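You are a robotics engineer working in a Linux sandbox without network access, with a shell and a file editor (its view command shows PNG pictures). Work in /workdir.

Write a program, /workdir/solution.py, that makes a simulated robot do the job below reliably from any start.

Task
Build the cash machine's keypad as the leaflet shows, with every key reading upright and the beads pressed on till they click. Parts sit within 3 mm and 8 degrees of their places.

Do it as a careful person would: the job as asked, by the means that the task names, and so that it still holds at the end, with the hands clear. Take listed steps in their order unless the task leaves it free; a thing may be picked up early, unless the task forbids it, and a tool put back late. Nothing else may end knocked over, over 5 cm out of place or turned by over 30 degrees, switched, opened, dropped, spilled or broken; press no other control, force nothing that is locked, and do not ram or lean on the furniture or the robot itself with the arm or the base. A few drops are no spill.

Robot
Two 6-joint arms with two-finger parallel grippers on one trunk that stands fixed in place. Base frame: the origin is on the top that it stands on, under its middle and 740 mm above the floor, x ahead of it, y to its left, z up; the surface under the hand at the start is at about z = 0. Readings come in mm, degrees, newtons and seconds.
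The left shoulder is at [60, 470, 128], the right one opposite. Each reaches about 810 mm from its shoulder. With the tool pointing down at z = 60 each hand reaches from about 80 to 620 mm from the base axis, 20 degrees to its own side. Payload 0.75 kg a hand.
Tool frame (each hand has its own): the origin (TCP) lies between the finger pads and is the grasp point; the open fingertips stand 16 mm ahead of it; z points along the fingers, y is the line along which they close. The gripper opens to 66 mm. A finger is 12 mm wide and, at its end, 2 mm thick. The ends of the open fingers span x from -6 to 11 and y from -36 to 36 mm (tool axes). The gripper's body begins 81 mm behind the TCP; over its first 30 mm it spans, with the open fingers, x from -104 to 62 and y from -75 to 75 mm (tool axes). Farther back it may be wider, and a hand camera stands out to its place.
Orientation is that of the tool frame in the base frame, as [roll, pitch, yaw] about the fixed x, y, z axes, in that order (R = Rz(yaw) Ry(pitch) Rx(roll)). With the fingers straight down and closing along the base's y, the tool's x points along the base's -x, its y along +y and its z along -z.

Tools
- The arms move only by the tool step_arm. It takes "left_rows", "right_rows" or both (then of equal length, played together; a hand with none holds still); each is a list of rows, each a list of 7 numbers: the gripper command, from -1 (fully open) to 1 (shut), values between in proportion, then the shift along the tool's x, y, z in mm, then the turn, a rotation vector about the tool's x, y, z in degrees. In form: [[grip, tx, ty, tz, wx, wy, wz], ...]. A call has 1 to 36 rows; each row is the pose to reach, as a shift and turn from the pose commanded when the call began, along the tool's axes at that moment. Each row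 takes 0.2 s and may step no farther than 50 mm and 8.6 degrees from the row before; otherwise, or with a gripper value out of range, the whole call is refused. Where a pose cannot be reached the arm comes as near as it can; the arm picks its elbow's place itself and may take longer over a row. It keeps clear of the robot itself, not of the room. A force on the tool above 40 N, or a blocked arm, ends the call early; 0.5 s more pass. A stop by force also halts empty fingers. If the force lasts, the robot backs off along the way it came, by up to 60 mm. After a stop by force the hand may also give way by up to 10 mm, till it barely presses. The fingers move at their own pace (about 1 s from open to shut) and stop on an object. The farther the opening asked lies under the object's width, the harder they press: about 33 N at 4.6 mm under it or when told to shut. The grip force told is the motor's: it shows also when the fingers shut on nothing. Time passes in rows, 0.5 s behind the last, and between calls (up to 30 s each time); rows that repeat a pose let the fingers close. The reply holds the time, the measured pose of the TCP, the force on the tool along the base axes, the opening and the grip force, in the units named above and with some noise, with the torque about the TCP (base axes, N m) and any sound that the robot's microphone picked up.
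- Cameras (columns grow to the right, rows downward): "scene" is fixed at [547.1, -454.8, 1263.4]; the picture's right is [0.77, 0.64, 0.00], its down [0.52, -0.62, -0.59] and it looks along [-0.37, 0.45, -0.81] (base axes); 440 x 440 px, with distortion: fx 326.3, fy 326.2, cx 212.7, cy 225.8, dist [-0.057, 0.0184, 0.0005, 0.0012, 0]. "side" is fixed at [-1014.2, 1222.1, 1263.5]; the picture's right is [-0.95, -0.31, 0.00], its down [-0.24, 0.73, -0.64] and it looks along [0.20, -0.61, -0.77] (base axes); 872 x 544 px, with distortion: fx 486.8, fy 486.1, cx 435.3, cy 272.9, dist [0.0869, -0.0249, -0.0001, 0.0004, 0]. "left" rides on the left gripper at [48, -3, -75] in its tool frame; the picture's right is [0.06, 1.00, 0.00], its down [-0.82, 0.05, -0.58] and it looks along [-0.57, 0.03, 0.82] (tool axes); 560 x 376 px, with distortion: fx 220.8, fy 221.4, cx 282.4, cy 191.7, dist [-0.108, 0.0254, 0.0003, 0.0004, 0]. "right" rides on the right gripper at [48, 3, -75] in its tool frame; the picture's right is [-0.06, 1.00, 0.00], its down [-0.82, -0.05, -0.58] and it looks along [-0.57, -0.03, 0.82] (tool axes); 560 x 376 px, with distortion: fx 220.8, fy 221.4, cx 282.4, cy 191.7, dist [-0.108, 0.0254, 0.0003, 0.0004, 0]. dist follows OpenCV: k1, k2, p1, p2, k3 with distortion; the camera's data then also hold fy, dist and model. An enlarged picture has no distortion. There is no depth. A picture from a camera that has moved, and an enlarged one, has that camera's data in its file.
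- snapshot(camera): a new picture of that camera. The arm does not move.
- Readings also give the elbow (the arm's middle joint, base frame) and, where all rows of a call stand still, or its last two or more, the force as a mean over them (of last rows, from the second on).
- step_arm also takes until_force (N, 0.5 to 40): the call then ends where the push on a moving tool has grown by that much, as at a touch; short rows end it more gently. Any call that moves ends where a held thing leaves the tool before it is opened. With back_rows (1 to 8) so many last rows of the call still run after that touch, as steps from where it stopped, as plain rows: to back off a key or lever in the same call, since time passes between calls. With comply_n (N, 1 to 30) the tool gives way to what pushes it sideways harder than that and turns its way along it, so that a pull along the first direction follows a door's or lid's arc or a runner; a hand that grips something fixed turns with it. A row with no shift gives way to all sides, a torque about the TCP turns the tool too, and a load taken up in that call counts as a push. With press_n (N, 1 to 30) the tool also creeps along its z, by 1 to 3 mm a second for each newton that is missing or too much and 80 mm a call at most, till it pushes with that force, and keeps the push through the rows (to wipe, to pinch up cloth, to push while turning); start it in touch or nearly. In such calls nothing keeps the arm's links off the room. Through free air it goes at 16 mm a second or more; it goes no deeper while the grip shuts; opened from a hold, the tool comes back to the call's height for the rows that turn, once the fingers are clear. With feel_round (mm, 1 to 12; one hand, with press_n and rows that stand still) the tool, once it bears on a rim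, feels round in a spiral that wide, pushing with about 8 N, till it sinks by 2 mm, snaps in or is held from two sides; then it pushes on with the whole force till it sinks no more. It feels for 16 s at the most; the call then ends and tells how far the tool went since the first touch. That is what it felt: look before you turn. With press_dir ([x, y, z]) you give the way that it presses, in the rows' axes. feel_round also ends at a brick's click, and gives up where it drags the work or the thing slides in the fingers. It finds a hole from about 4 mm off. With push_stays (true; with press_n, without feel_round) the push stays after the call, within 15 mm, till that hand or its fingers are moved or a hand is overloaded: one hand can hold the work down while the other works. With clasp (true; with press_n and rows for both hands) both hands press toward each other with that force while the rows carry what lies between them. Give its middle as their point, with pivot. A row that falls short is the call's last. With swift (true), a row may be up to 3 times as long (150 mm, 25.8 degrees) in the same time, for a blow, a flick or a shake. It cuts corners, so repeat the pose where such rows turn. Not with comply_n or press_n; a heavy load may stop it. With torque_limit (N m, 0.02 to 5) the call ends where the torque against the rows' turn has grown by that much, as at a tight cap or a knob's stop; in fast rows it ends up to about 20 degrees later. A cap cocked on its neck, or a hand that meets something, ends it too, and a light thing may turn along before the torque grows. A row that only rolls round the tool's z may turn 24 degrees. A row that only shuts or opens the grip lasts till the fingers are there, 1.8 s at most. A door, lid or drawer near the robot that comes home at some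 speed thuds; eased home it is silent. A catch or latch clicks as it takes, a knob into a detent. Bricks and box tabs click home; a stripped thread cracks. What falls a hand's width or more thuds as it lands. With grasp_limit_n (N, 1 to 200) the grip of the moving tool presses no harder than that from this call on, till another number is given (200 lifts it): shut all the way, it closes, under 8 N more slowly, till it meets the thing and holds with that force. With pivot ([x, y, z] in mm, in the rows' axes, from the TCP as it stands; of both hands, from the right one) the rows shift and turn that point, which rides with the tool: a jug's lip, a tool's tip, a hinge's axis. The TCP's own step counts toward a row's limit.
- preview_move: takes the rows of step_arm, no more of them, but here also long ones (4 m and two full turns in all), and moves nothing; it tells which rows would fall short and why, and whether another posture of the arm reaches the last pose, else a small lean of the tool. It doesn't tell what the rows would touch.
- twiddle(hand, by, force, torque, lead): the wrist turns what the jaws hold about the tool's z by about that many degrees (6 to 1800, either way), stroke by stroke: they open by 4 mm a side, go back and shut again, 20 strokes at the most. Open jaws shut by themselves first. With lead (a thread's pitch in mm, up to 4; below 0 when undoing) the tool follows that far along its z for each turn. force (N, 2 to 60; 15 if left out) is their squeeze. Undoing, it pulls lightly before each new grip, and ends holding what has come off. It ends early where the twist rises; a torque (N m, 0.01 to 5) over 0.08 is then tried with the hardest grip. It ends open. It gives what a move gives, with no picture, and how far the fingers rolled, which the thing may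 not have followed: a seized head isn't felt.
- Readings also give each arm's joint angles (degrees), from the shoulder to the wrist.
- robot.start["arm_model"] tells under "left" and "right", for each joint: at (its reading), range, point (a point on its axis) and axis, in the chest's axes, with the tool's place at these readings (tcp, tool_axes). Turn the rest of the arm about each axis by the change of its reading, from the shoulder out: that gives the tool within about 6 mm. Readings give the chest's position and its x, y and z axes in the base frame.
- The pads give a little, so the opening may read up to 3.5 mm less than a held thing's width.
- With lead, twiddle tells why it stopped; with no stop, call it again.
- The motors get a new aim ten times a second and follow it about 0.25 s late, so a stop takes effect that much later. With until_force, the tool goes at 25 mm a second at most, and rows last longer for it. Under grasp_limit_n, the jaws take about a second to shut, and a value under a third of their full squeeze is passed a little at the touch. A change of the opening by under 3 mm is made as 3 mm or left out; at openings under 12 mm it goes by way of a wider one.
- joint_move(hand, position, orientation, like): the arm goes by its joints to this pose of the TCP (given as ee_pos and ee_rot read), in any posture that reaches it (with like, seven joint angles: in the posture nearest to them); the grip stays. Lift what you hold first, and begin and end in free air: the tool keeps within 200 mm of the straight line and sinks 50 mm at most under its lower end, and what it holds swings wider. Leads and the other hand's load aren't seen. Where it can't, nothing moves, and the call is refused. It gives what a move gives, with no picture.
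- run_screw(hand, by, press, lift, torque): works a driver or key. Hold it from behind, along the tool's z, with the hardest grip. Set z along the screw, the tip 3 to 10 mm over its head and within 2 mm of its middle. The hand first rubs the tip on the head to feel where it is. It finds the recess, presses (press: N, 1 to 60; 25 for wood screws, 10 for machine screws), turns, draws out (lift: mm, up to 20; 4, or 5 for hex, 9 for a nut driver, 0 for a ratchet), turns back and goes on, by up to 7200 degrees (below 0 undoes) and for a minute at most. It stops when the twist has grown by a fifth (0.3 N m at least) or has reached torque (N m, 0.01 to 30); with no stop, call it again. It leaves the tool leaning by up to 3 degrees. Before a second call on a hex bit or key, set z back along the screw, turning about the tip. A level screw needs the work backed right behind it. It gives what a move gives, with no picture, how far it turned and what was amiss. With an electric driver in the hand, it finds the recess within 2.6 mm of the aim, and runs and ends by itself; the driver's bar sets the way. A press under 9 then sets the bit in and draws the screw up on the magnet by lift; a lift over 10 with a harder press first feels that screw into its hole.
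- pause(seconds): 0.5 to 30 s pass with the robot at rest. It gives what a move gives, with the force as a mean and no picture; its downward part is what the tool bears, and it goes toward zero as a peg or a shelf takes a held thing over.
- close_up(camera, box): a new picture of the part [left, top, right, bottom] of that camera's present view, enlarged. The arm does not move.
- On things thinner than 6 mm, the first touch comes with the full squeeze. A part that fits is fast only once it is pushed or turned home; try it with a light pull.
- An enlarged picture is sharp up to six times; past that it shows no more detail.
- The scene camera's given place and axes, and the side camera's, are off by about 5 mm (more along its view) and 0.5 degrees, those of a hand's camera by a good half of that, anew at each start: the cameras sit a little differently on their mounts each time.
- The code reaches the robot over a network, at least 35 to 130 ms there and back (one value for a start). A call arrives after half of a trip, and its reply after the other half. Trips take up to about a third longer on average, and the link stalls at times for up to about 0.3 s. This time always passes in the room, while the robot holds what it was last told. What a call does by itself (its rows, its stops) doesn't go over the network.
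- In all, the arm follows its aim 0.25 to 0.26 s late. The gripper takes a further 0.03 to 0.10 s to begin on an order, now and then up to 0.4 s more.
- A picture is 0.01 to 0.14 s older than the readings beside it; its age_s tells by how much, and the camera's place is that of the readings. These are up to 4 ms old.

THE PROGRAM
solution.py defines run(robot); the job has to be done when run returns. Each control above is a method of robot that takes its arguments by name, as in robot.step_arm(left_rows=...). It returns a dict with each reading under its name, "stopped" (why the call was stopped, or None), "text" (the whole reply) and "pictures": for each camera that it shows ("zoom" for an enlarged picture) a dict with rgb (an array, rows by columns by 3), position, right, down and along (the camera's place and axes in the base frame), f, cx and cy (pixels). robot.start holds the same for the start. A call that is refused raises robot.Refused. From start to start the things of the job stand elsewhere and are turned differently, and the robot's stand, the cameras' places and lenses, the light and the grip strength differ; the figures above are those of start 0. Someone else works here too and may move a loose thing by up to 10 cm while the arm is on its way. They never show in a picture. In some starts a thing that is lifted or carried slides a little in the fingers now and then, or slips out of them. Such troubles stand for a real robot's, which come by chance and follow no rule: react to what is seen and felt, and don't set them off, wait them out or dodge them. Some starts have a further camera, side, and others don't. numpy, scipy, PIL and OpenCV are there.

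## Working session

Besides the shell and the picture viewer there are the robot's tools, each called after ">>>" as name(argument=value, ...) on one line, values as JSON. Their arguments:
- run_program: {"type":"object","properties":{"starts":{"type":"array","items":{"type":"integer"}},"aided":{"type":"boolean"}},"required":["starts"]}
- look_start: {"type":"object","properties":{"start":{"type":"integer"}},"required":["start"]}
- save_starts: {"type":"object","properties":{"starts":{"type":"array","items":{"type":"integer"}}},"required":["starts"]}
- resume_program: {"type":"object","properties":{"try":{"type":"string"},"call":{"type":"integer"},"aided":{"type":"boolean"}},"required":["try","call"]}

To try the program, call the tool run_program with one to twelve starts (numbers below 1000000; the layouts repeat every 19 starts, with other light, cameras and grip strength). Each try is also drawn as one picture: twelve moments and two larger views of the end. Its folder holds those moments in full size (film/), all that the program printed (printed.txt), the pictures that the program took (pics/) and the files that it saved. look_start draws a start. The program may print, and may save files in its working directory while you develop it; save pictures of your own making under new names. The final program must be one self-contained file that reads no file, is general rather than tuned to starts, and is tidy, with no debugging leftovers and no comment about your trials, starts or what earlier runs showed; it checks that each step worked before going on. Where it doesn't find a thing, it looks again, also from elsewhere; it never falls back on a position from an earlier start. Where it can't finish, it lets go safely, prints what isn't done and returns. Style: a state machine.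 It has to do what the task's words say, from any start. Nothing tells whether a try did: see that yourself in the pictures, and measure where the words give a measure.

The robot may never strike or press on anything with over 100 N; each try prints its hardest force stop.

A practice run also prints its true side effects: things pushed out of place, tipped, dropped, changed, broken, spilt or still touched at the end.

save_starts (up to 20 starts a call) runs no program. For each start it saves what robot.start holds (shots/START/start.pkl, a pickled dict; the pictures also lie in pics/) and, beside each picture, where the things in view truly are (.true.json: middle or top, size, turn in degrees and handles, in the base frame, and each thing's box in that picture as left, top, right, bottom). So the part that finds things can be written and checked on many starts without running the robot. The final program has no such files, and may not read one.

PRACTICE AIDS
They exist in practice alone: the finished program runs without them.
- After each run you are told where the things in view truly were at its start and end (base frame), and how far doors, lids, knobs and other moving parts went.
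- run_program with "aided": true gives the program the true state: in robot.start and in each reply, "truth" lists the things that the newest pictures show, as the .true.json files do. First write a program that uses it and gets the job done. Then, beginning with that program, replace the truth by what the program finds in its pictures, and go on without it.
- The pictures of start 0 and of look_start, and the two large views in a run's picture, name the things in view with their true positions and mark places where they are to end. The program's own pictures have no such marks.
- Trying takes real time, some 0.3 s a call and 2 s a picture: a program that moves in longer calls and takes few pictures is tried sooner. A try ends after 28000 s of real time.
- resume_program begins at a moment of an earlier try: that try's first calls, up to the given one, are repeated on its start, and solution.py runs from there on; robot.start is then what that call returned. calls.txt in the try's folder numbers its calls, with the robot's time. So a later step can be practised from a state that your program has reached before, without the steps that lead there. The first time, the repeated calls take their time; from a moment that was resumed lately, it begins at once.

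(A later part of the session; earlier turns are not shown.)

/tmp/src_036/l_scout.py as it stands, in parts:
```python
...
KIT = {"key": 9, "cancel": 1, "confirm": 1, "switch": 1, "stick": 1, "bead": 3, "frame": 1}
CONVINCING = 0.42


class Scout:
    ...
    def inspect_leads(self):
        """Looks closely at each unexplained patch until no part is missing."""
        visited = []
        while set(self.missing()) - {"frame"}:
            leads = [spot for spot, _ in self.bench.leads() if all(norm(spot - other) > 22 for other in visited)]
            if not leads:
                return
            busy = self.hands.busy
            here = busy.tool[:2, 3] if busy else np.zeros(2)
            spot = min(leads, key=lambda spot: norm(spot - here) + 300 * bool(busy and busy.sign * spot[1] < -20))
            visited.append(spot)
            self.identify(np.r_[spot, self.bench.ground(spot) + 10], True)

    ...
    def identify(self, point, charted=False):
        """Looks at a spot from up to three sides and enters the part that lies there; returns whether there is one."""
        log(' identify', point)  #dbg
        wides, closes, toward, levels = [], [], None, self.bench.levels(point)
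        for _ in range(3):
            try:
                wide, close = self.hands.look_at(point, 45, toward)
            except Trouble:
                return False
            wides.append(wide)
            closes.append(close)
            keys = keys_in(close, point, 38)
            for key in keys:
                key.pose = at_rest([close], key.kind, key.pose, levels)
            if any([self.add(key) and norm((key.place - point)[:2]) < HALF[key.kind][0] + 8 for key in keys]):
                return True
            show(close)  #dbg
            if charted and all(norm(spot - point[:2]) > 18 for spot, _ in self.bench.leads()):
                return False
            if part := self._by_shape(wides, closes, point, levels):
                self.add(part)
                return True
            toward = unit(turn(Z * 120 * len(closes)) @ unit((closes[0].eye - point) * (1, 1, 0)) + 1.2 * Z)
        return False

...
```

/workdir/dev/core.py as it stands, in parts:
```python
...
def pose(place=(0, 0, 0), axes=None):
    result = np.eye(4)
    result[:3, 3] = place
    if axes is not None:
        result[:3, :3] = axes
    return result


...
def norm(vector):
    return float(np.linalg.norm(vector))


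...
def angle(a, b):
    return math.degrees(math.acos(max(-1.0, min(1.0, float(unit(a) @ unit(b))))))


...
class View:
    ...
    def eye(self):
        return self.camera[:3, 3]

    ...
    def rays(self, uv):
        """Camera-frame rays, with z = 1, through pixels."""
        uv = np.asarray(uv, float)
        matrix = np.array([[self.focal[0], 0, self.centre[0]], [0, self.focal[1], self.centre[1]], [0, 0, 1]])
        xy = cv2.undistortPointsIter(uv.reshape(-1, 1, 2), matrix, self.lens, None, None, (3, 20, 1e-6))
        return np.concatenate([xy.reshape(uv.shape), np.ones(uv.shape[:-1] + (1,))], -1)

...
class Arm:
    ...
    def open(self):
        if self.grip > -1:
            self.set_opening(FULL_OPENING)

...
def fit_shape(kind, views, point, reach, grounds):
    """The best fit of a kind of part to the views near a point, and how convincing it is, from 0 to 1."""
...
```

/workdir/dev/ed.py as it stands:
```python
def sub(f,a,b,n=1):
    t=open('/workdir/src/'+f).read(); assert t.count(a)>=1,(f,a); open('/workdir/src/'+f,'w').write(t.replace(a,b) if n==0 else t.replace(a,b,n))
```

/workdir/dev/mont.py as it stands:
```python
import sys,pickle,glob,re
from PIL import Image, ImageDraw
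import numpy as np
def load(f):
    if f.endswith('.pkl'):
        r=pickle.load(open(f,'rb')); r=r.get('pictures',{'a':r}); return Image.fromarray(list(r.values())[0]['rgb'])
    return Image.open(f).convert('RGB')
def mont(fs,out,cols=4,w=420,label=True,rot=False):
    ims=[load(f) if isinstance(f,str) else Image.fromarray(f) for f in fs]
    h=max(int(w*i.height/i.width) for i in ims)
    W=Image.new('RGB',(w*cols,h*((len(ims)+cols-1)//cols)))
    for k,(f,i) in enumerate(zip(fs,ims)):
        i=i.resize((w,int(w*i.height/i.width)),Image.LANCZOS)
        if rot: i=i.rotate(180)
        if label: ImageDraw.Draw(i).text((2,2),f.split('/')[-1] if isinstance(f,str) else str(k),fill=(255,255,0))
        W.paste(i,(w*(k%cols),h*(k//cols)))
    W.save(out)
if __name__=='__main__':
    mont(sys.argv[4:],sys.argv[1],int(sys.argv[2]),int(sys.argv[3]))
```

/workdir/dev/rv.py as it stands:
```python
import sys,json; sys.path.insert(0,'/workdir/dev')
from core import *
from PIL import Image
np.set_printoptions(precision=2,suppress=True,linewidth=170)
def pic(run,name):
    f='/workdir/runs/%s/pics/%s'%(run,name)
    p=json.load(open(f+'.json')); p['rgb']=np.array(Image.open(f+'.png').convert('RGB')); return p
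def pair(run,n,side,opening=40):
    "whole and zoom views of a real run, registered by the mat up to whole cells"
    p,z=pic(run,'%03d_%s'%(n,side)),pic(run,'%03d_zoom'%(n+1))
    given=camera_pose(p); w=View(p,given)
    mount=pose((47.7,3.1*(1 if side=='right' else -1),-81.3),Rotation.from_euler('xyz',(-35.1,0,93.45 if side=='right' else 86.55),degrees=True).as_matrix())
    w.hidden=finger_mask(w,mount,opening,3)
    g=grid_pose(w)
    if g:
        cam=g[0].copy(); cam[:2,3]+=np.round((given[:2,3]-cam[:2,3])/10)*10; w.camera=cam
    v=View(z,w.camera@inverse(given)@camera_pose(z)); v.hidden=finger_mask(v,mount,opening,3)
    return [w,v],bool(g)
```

```bash
cd /workdir; cat > dev/lastpic.py <<'E'
import sys,glob,os,json,numpy as np
# the last whole picture taken from above the keypad in each run
out=[]
for d in sys.argv[1:]:
    fs=sorted([f for f in glob.glob(d+'/pics/*.png') if 'zoom' not in f and 'scene' not in f and 'side' not in f],key=lambda f:int(os.path.basename(f).split('_')[0]))
    out.append(fs[-5])
print(' '.join(out))
E
python3 dev/mont.py v/a.png 3 560 $(python3 dev/lastpic.py runs/036_*); python3 - <<'E'
import json,glob,os,numpy as np
fs=sorted(glob.glob('/workdir/runs/036_start801/pics/*.json'),key=lambda f:int(os.path.basename(f).split('_')[0]))
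out=[];last=None
for f in fs:
    n=int(os.path.basename(f).split('_')[0])
    if 'zoom' in f or n<5: continue
    p=json.load(open(f)); e=np.array(p['position'])
    if last is None or np.linalg.norm(e-last)>30: out.append('%d%s(%d,%d,%d)'%(n,os.path.basename(f).split('_')[1][0],*e))
    last=e
print(' '.join(out))
E
```

```text
10l(109,329,313) 12l(198,327,302) 14l(289,327,303) 17l(338,328,291) 19l(339,105,290) 21l(289,106,302) 24l(198,106,304) 26l(119,116,312) 30r(108,-328,313) 32r(197,-326,302) 35r(288,-326,304) 37r(337,-326,292) 40r(338,-106,290) 42r(289,-106,304) 44r(196,-106,305) 47r(117,-116,312) 50r(192,-185,155) 53r(190,-242,155) 57r(218,-390,156) 60r(202,-433,156) 65r(303,-511,141) 69r(412,-155,151) 72r(531,-177,136) 76r(475,-91,150) 79r(515,-210,151) 83r(468,-40,149) 88r(512,-187,147) 93r(462,-50,153) 97r(463,-13,169) 102l(380,46,140) 105l(331,99,158) 109l(330,144,158) 114l(384,28,144) 122l(405,210,151) 126l(442,242,157) 129l(502,205,149) 134l(428,100,136) 137l(547,116,163) 142l(414,209,112) 145l(300,212,159) 148l(221,194,160) 152l(174,81,160) 155l(260,-28,157) 161r(432,-87,119) 174r(233,-169,104) 196r(218,-170,126) 202l(399,115,146) 215l(252,101,128) 224r(270,76,140) 240r(338,-167,129) 250r(344,-164,159) 254r(402,-329,152) 268r(334,-78,147) 283r(382,-128,132) 294r(345,-51,146) 311r(513,-38,139) 324r(263,-21,164) 342r(527,-117,140) 356r(478,-179,134) 378r(430,-236,79) 387r(524,-163,139) 400r(333,-249,157) 423r(332,-359,111) 427r(333,-249,171) 444l(447,172,125) 448l(468,177,147) 451l(477,69,154) 454l(548,194,157) 460l(118,301,314) 462l(209,298,306) 464l(301,300,306) 466l(350,299,298) 469l(353,80,296) 471l(303,79,309) 473l(211,80,309) 475l(135,91,315) 478r(123,-304,310) 480r(211,-301,301) 482r(302,-300,303) 484r(351,-301,295) 486r(353,-80,292) 488r(303,-80,303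) 490r(214,-81,302) 492r(136,-92,306) 495r(347,-237,157) 499r(267,-336,137) 503r(423,-337,141) 511r(379,-200,142) 516r(295,-337,144) 519r(360,-319,157) 523r(488,-337,142) 528r(411,-200,144) 531r(450,-237,156) 535r(368,-336,144) 540r(525,-335,136) 543r(496,-468,157) 548r(450,-351,145) 552r(367,-485,144) 559r(493,-485,142) 565r(416,-349,145) 568r(382,-386,157) 572r(300,-484,145) 576r(459,-487,141) 579r(400,-466,158) 584r(354,-348,144) 588r(272,-483,144) 593r(341,87,143) 599l(461,77,138) 603l(376,208,140) 606l(512,264,147) 609l(550,258,145) 614r(340,-221,180) 618r(458,-172,160) 623r(326,-93,168) 626r(275,-126,183) 630r(252,-253,170) 634r(390,-172,166) 637r(353,-114,180) 643r(258,-36,163) 647r(253,-193,170) 650r(340,-161,182) 654r(462,-112,166) 659r(327,-35,167) 662r(343,-4,180) 666r(322,-133,170) 671r(464,-53,185) 674r(349,-26,184) 679r(222,-7,169) 683r(299,-145,169) 688l(115,362,311) 690l(204,360,304) 692l(295,361,302) 694l(345,362,294) 696l(349,142,296) 698l(299,142,306) 700l(208,143,308) 702l(130,152,315) 706r(122,-366,312) 708r(211,-364,304) 710r(301,-363,305) 712r(350,-362,296) 714r(352,-142,296) 716r(303,-142,306) 718r(212,-144,304) 720r(134,-154,310) 722r(385,-269,161) 725r(266,-248,144) 729r(341,-384,143) 732r(368,-346,156) 735r(463,-292,142) 741r(293,-246,144) 744r(362,-264,157) 748r(408,-382,143) 751r(501,-292,140) 759r(396,-212,144) 763r(393,-369,144) 766r(378,-465,156) 770r(503,-483,137) 776r(428,-350,145) 779r(462,-387,156) 783r(382,-485,144) 787r(539,-485,135) 790r(430,-467,158) 795r(383,-350,145) 799r(301,-484,144) 806r(435,-486,142) 812r(358,-350,144) 815r(380,64,145) 820l(456,167,140) 824l(295,161,144) 827l(482,232,146) 831l(537,113,156) 834l(559,169,162) 838l(426,264,110) 842l(492,218,141) 856l(472,268,133) 867l(400,177,144) 870l(481,87,123) 875l(473,197,155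) 889l(391,67,88) 899r(301,-9,132) 912r(315,-47,141) 927r(100,-243,143) 939r(374,-41,143) 951r(183,45,144) 964r(373,-167,150) 976l(392,230,139) 988l(275,-42,141) 1003r(271,-342,149) 1016r(336,-41,142) 1028l(230,149,154) 1041l(302,68,132) 1051r(262,100,138) 1064r(291,-123,150) 1076r(292,-120,174) 1081r(196,-229,133) 1094r(239,-45,137) 1109l(329,200,155) 1122l(300,-104,155) 1131l(300,-96,186) 1136r(376,65,146) 1151r(298,-133,161) 1197r(193,-423,151) 1211r(355,-168,146) 1225r(163,-55,142) 1237r(382,-169,156) 1252r(366,-74,184) 1255r(368,-114,181) 1260r(311,-113,183) 1265r(298,-69,181) 1270r(298,-31,179) 1275r(298,7,179) 1280r(337,-68,181) 1285r(335,-30,180) 1290r(336,8,180) 1295r(375,-68,181) 1301r(291,-169,189) 1305r(453,-170,185) 1308r(419,-112,182)
```

View /workdir/v/a.png

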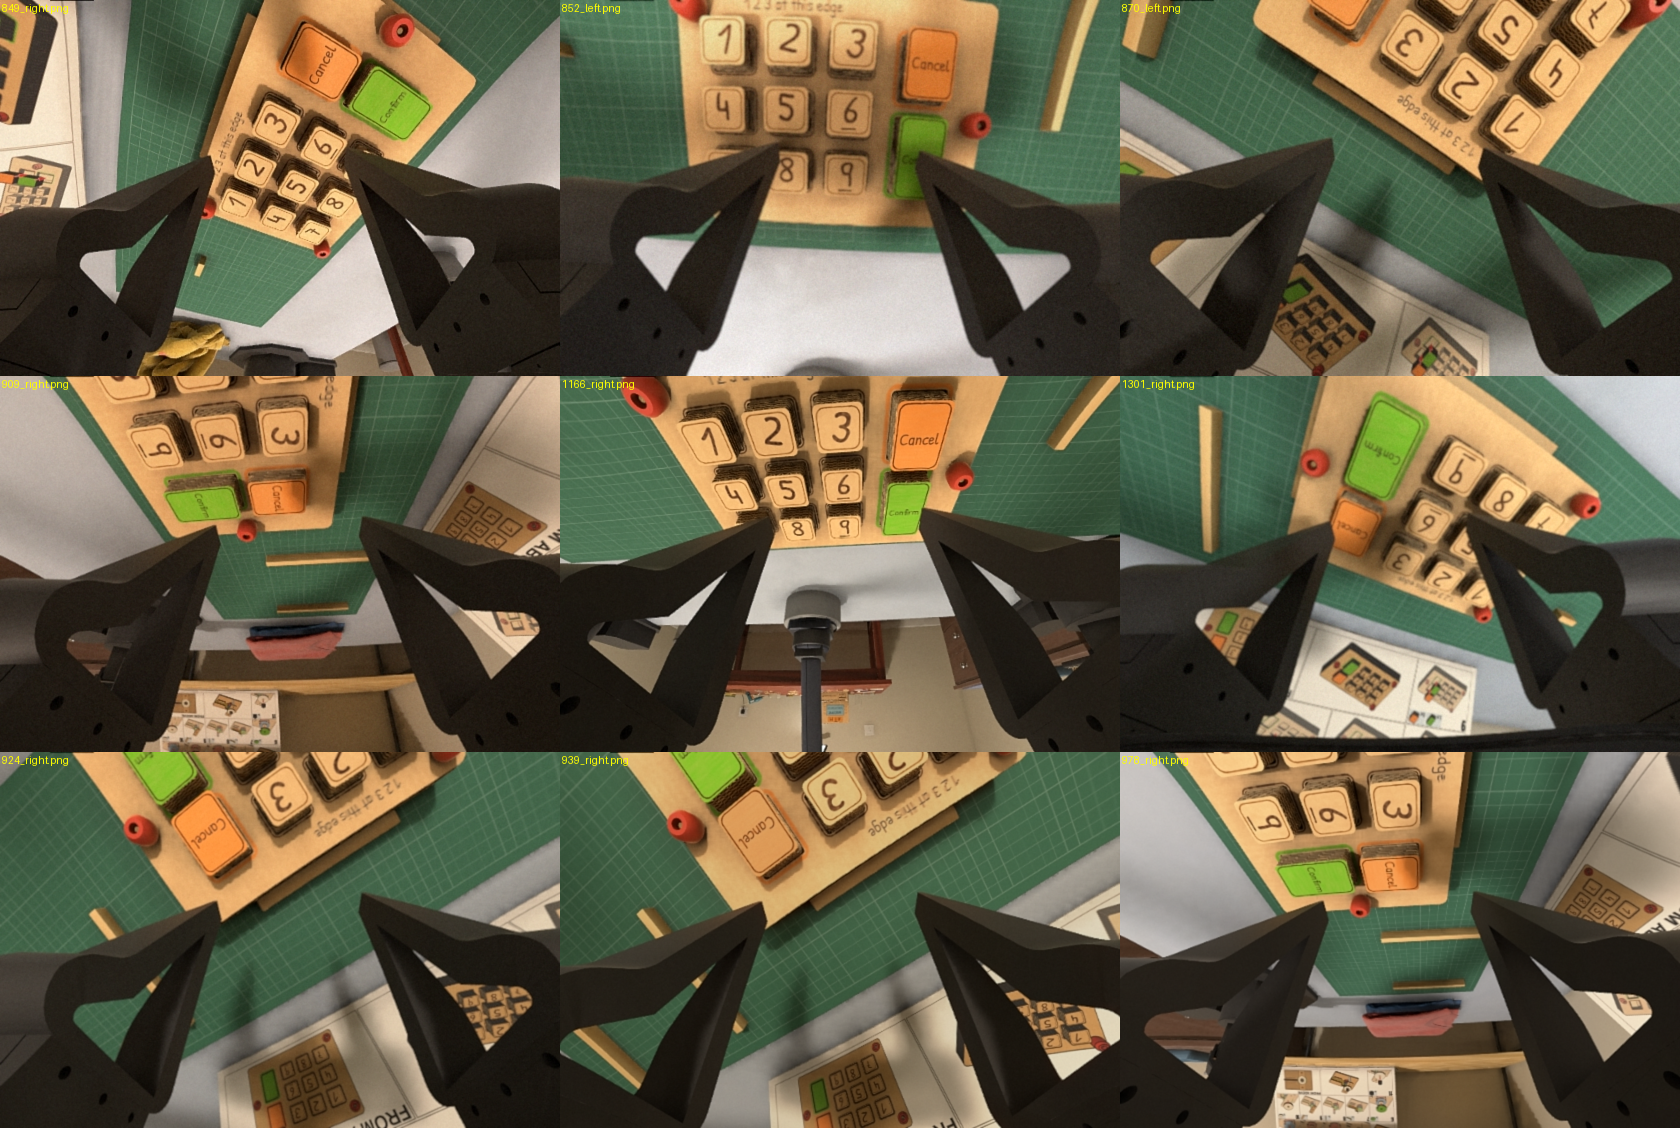

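```bash
cd /workdir; P=runs/036_start801/pics; python3 dev/mont.py v/a.png 4 460 $P/130_zoom.png $P/135_zoom.png $P/138_zoom.png $P/143_zoom.png $P/444_left.png $P/445_zoom.png $P/449_zoom.png $P/452_zoom.png $P/455_zoom.png $P/600_zoom.png $P/607_zoom.png $P/610_zoom.png $P/828_zoom.png $P/832_zoom.png $P/835_zoom.png $P/839_zoom.png
```

```text
(no output)
```

View /workdir/v/a.png

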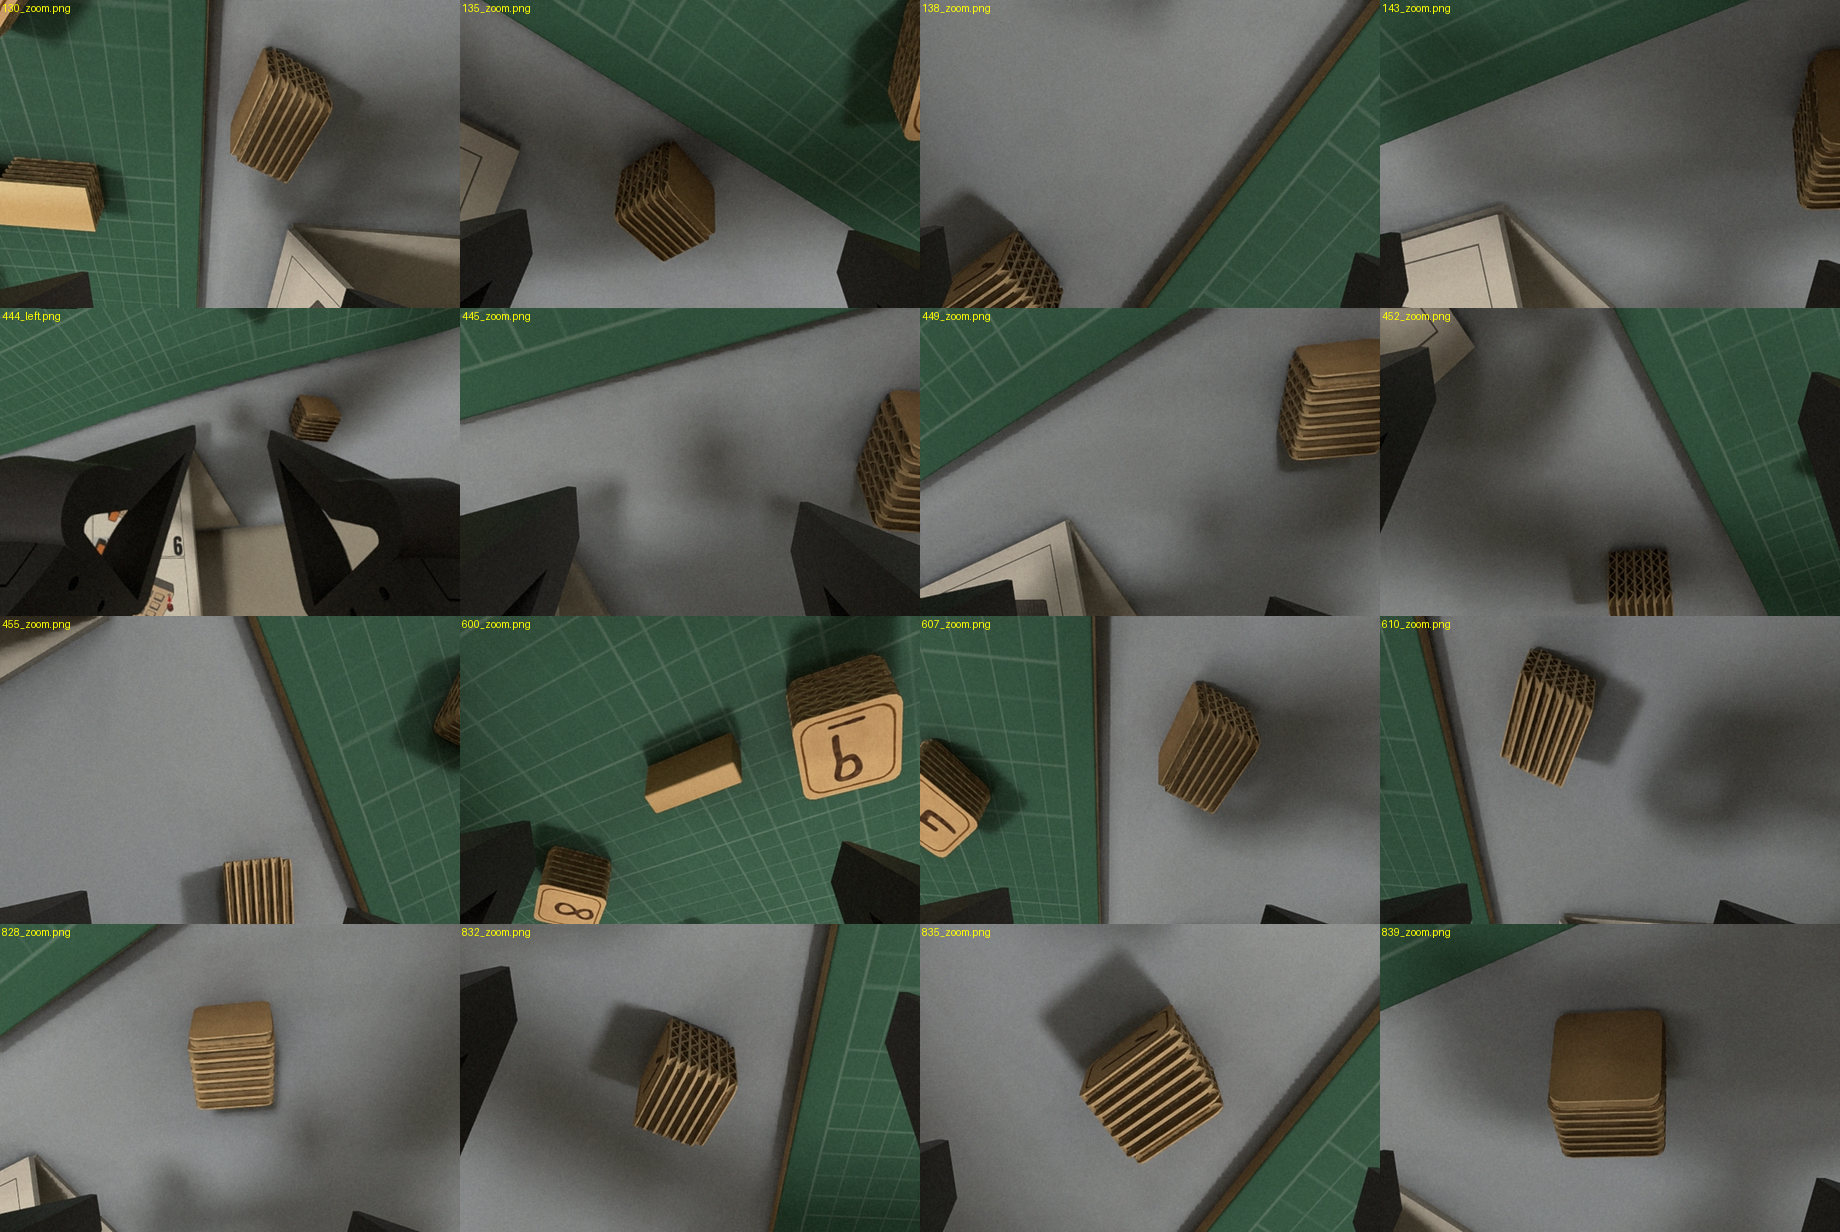

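```bash
cd /workdir/dev; ls ../runs/036_start801/pics/6[01]*.png | xargs -n1 basename | tr '\n' ' '; grep -n "def leads" -A22 ../src/h_bench.py; grep -n "def carve" -A14 ../src/h_bench.py; grep -n "def map_loose_things" -A30 ../src/h_bench.py;  grep -n "def levels" -A10 ../src/h_bench.py; cat > /tmp/t10.py <<'E'
import sys; sys.path.insert(0,'/workdir/dev')
from rv import *
import core
core.log=lambda *a:None; core.show=lambda *a,**k:None
run='036_start801'; V={}
for n in (603,606,609):
    V[n],ok=pair(run,n,'left',66); v=V[n][1]; a=v.rays(np.array(v.shape[::-1])/2.)@v.camera[:3,:3].T
    print(n,ok,v.eye,v.eye+a*(10-v.eye[2])/a[2])
pt=v.eye+a*(10-v.eye[2])/a[2]
for a,b in ((603,606),(603,609),(606,609)):
    m,f=fit_shape('key',[V[a][1],V[b][1]],pt,20,[0,8]); print(a,b,angle(V[a][1].eye-pt,V[b][1].eye-pt),m,f and f.pose[:3,3])
E
python3 /tmp/t10.py
```

```text
600_zoom.png 603_left.png 604_zoom.png 606_left.png 607_zoom.png 609_left.png 610_zoom.png 614_right.png 615_zoom.png 618_right.png 619_zoom.png 275:    def leads(self):
276-        """Middles of the unexplained patches, with their radii."""
277-        depth = cv2.distanceTransform(self.unexplained.astype(np.uint8), cv2.DIST_L2, 5)
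278-        depth, leads = blur(depth, 1.0) * self.chart.cell, []
279-        while depth.max() > 3.0:
280-            row, column = np.unravel_index(depth.argmax(), depth.shape)
281-            leads.append((self.chart.spots((row, column)), float(depth.max())))
282-            cv2.circle(depth, (int(column), int(row)), int(max(depth.max() + 8, 15) / self.chart.cell), 0, -1)
283-        return leads
284-
285-    def ground(self, spot):
286-        """Height of the mat or the table at a spot, or at several."""
287-        return MAT_TOP * ((spot[..., :2] > self.mat[0]) & (spot[..., :2] < self.mat[1])).all(-1)
288-
289-    def levels(self, point):
290-        """Heights of the flat grounds on which a part near a point may lie, the likeliest first."""
291-        outside, frame = outside_plate(self.base, point), self.part("frame")
292-        bench = list(dict.fromkeys(self.ground(point + np.r_[[0 * Z], 50 * CORNERS])))
293-        keypad = [BASE_TOP + FRAME_THICKNESS, BASE_TOP] if frame and frame.seated else [BASE_TOP, BASE_TOP - POCKET_DEPTH]
294-        if outside > 15:
295-            return [frame.place[2] + HALF["frame"][2]] + bench if self.on_card(point, 0) else bench
296-        return bench[:1] + keypad[:1] if outside > 0 else keypad
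297-
260:    def carve(self, view):
261-        """Clears the unexplained cells through which a view shows bare mat or table."""
262-        cells = np.argwhere(self.unexplained)
263-        spots = self.chart.spots(cells)
264-        points = np.c_[spots, self.ground(spots) + 5]
265-        uv, colours = view.project(points), view.colours
266-        table = colours.grey & ~morph(coloured(view), cv2.MORPH_DILATE, 4) & (colours.light < 250)
267-        bare = np.zeros(view.shape, bool)
268-        for mask, darkest in ((colours.mat, 0.4), (table, 0.7)):
269-            if mask.any():
270-                bare |= mask & (colours.light > darkest * np.median(colours.light[mask]))
271-        bare = morph(bare, cv2.MORPH_OPEN, 2)
272-        near = np.linalg.norm(points - view.eye, axis=1) < 1.4 * view.eye[2]
273-        self.unexplained[tuple(cells[near & view.free(uv) & (lookup(bare.astype(np.float32), uv) > 0.5)].T)] = False
274-
227:    def map_loose_things(self, views):
228-        """Charts where small things lie, and how high the large ones may be."""
229-        plates = [apply(self.base, BASE_SOLID)] + [part.solids()[0] for part in self.parts if part.kind == "frame"]
230-        shares = [self.chart.share(views, height, coloured, plates) for height in (8, 19)]
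231-        filled = morph(np.maximum(*shares) > 0.6, cv2.MORPH_CLOSE, 2) & (self.fixed_heights(self.chart) < 9)
232-        filled &= ~morph(self.chart.mask(*plates), cv2.MORPH_DILATE, 2)
233-        large = morph(filled, cv2.MORPH_OPEN, 14) & ~self.work_area(-25)
234-        for _ in range(4):
235-            large = morph(large, cv2.MORPH_DILATE, 1) & filled | large
236-        depth = cv2.distanceTransform(large.astype(np.uint8), cv2.DIST_L2, 3) * self.chart.cell
237-        self.clutter = np.where(large, np.minimum(18 + 2.0 * depth, 125), 0).astype(np.float32)
238-        self.unexplained = morph(filled & ~large & self.work_area(70), cv2.MORPH_OPEN, 1)
239-        for part in self.parts:
240-            self.explain(part)
241-
242-    def red_spots(self, views):
243-        """Points on the base or the frame that show a red which no known part explains."""
244-        height = BASE_TOP + 11
245-        known = [part.solids()[0] for part in self.parts if part.kind in ("bead", "switch")]
246-        red = self.chart.share(views, height, lambda view: view.colours.red) > 0.4
247-        red &= ~morph(self.chart.mask(*known), cv2.MORPH_DILATE, 1)
248-        cells = cv2.connectedComponentsWithStats(morph(red, cv2.MORPH_OPEN, 1).astype(np.uint8))[3][1:, ::-1]
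249-        return [point for spot in self.chart.spots(cells) if self.on_card(point := np.r_[spot, height], 10)]
250-
251-    def suspect(self, points):
252-        """Marks the bench under some points as taken by something unknown."""
253-        self.unexplained |= self.chart.mask(points) & (self.fixed_heights(self.chart) <= MAT_TOP)
254-
255-    def explain(self, part):
256-        covered = self.chart.mask(*part.solids())
257-        self.unexplained &= ~morph(covered, cv2.MORPH_DILATE, 4)
289:    def levels(self, point):
290-        """Heights of the flat grounds on which a part near a point may lie, the likeliest first."""
291-        outside, frame = outside_plate(self.base, point), self.part("frame")
292-        bench = list(dict.fromkeys(self.ground(point + np.r_[[0 * Z], 50 * CORNERS])))
293-        keypad = [BASE_TOP + FRAME_THICKNESS, BASE_TOP] if frame and frame.seated else [BASE_TOP, BASE_TOP - POCKET_DEPTH]
294-        if outside > 15:
295-            return [frame.place[2] + HALF["frame"][2]] + bench if self.on_card(point, 0) else bench
296-        return bench[:1] + keypad[:1] if outside > 0 else keypad
297-
298-    def fixed_heights(self, chart):
299-        """Height chart of the robot's own feet, the mat, the leaflet and the base with its jig."""
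603 True [378.02 203.64 136.78] [382.43  91.11  10.  ]
606 True [515.71 269.47 145.44] [520.12 202.46  10.  ]
609 True [552.57 254.01 144.27] [558.66 186.74  10.  ]
603 606 43.659997304870814 0.0 None
603 609 54.62543301265018 0.0 None
606 609 13.667828231827231 0.22986849073482596 [538.88 204.27  12.92]
```

```bash
cd /workdir/dev; cat > /tmp/e5.py <<'E'
from ed import sub
sub('l_scout.py','CONVINCING = 0.42\n','CONVINCING = 0.42\nSAME_SPOT = 18.0\n')
sub('l_scout.py','if all(norm(spot - other) > 22 for other in visited)]','if all(norm(spot - other) > SAME_SPOT for other in visited)]')
sub('l_scout.py','if charted and all(norm(spot - point[:2]) > 18 for','if charted and all(norm(spot - point[:2]) > SAME_SPOT for')
E
PYTHONPATH=. python3 /tmp/e5.py; sh build.sh; cat x4.py; cd ..; printf "import sys\nsys.path.insert(0,'/workdir/dev')\nimport x4\ndef run(robot): x4.run(robot,())\n" > solution.py
```

```text
import traceback,core,chaos,os,resource
from core import *
from devlog import D,Wrap,log
def run(robot,calm=()):
    D.f=open('log.txt','w'); job=Job(Wrap(robot)); start=int(os.getcwd().split('start')[-1])
    def decide(j):
        if start in calm or j.stance is None or j.stance is not j.move.put or getattr(j,'dropped',0)>=5: return False
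        seen=j.__dict__.setdefault('dropkinds',[])
        p={'frame':0.5,'stick':0.4,'switch':0.3}.get(j.part.kind,0.16)*(0.3 if j.part.kind in seen and j.part.kind!='key' else 1)
        if chaos.RNG.random()<p: seen.append(j.part.kind); return True
        return False
    chaos.install(job,decide)
    try: job.run()
    except Exception: traceback.print_exc(file=D.f)
    log('END calls',D.calls,'t',D.t,'MB',resource.getrusage(0).ru_maxrss//1024)
```

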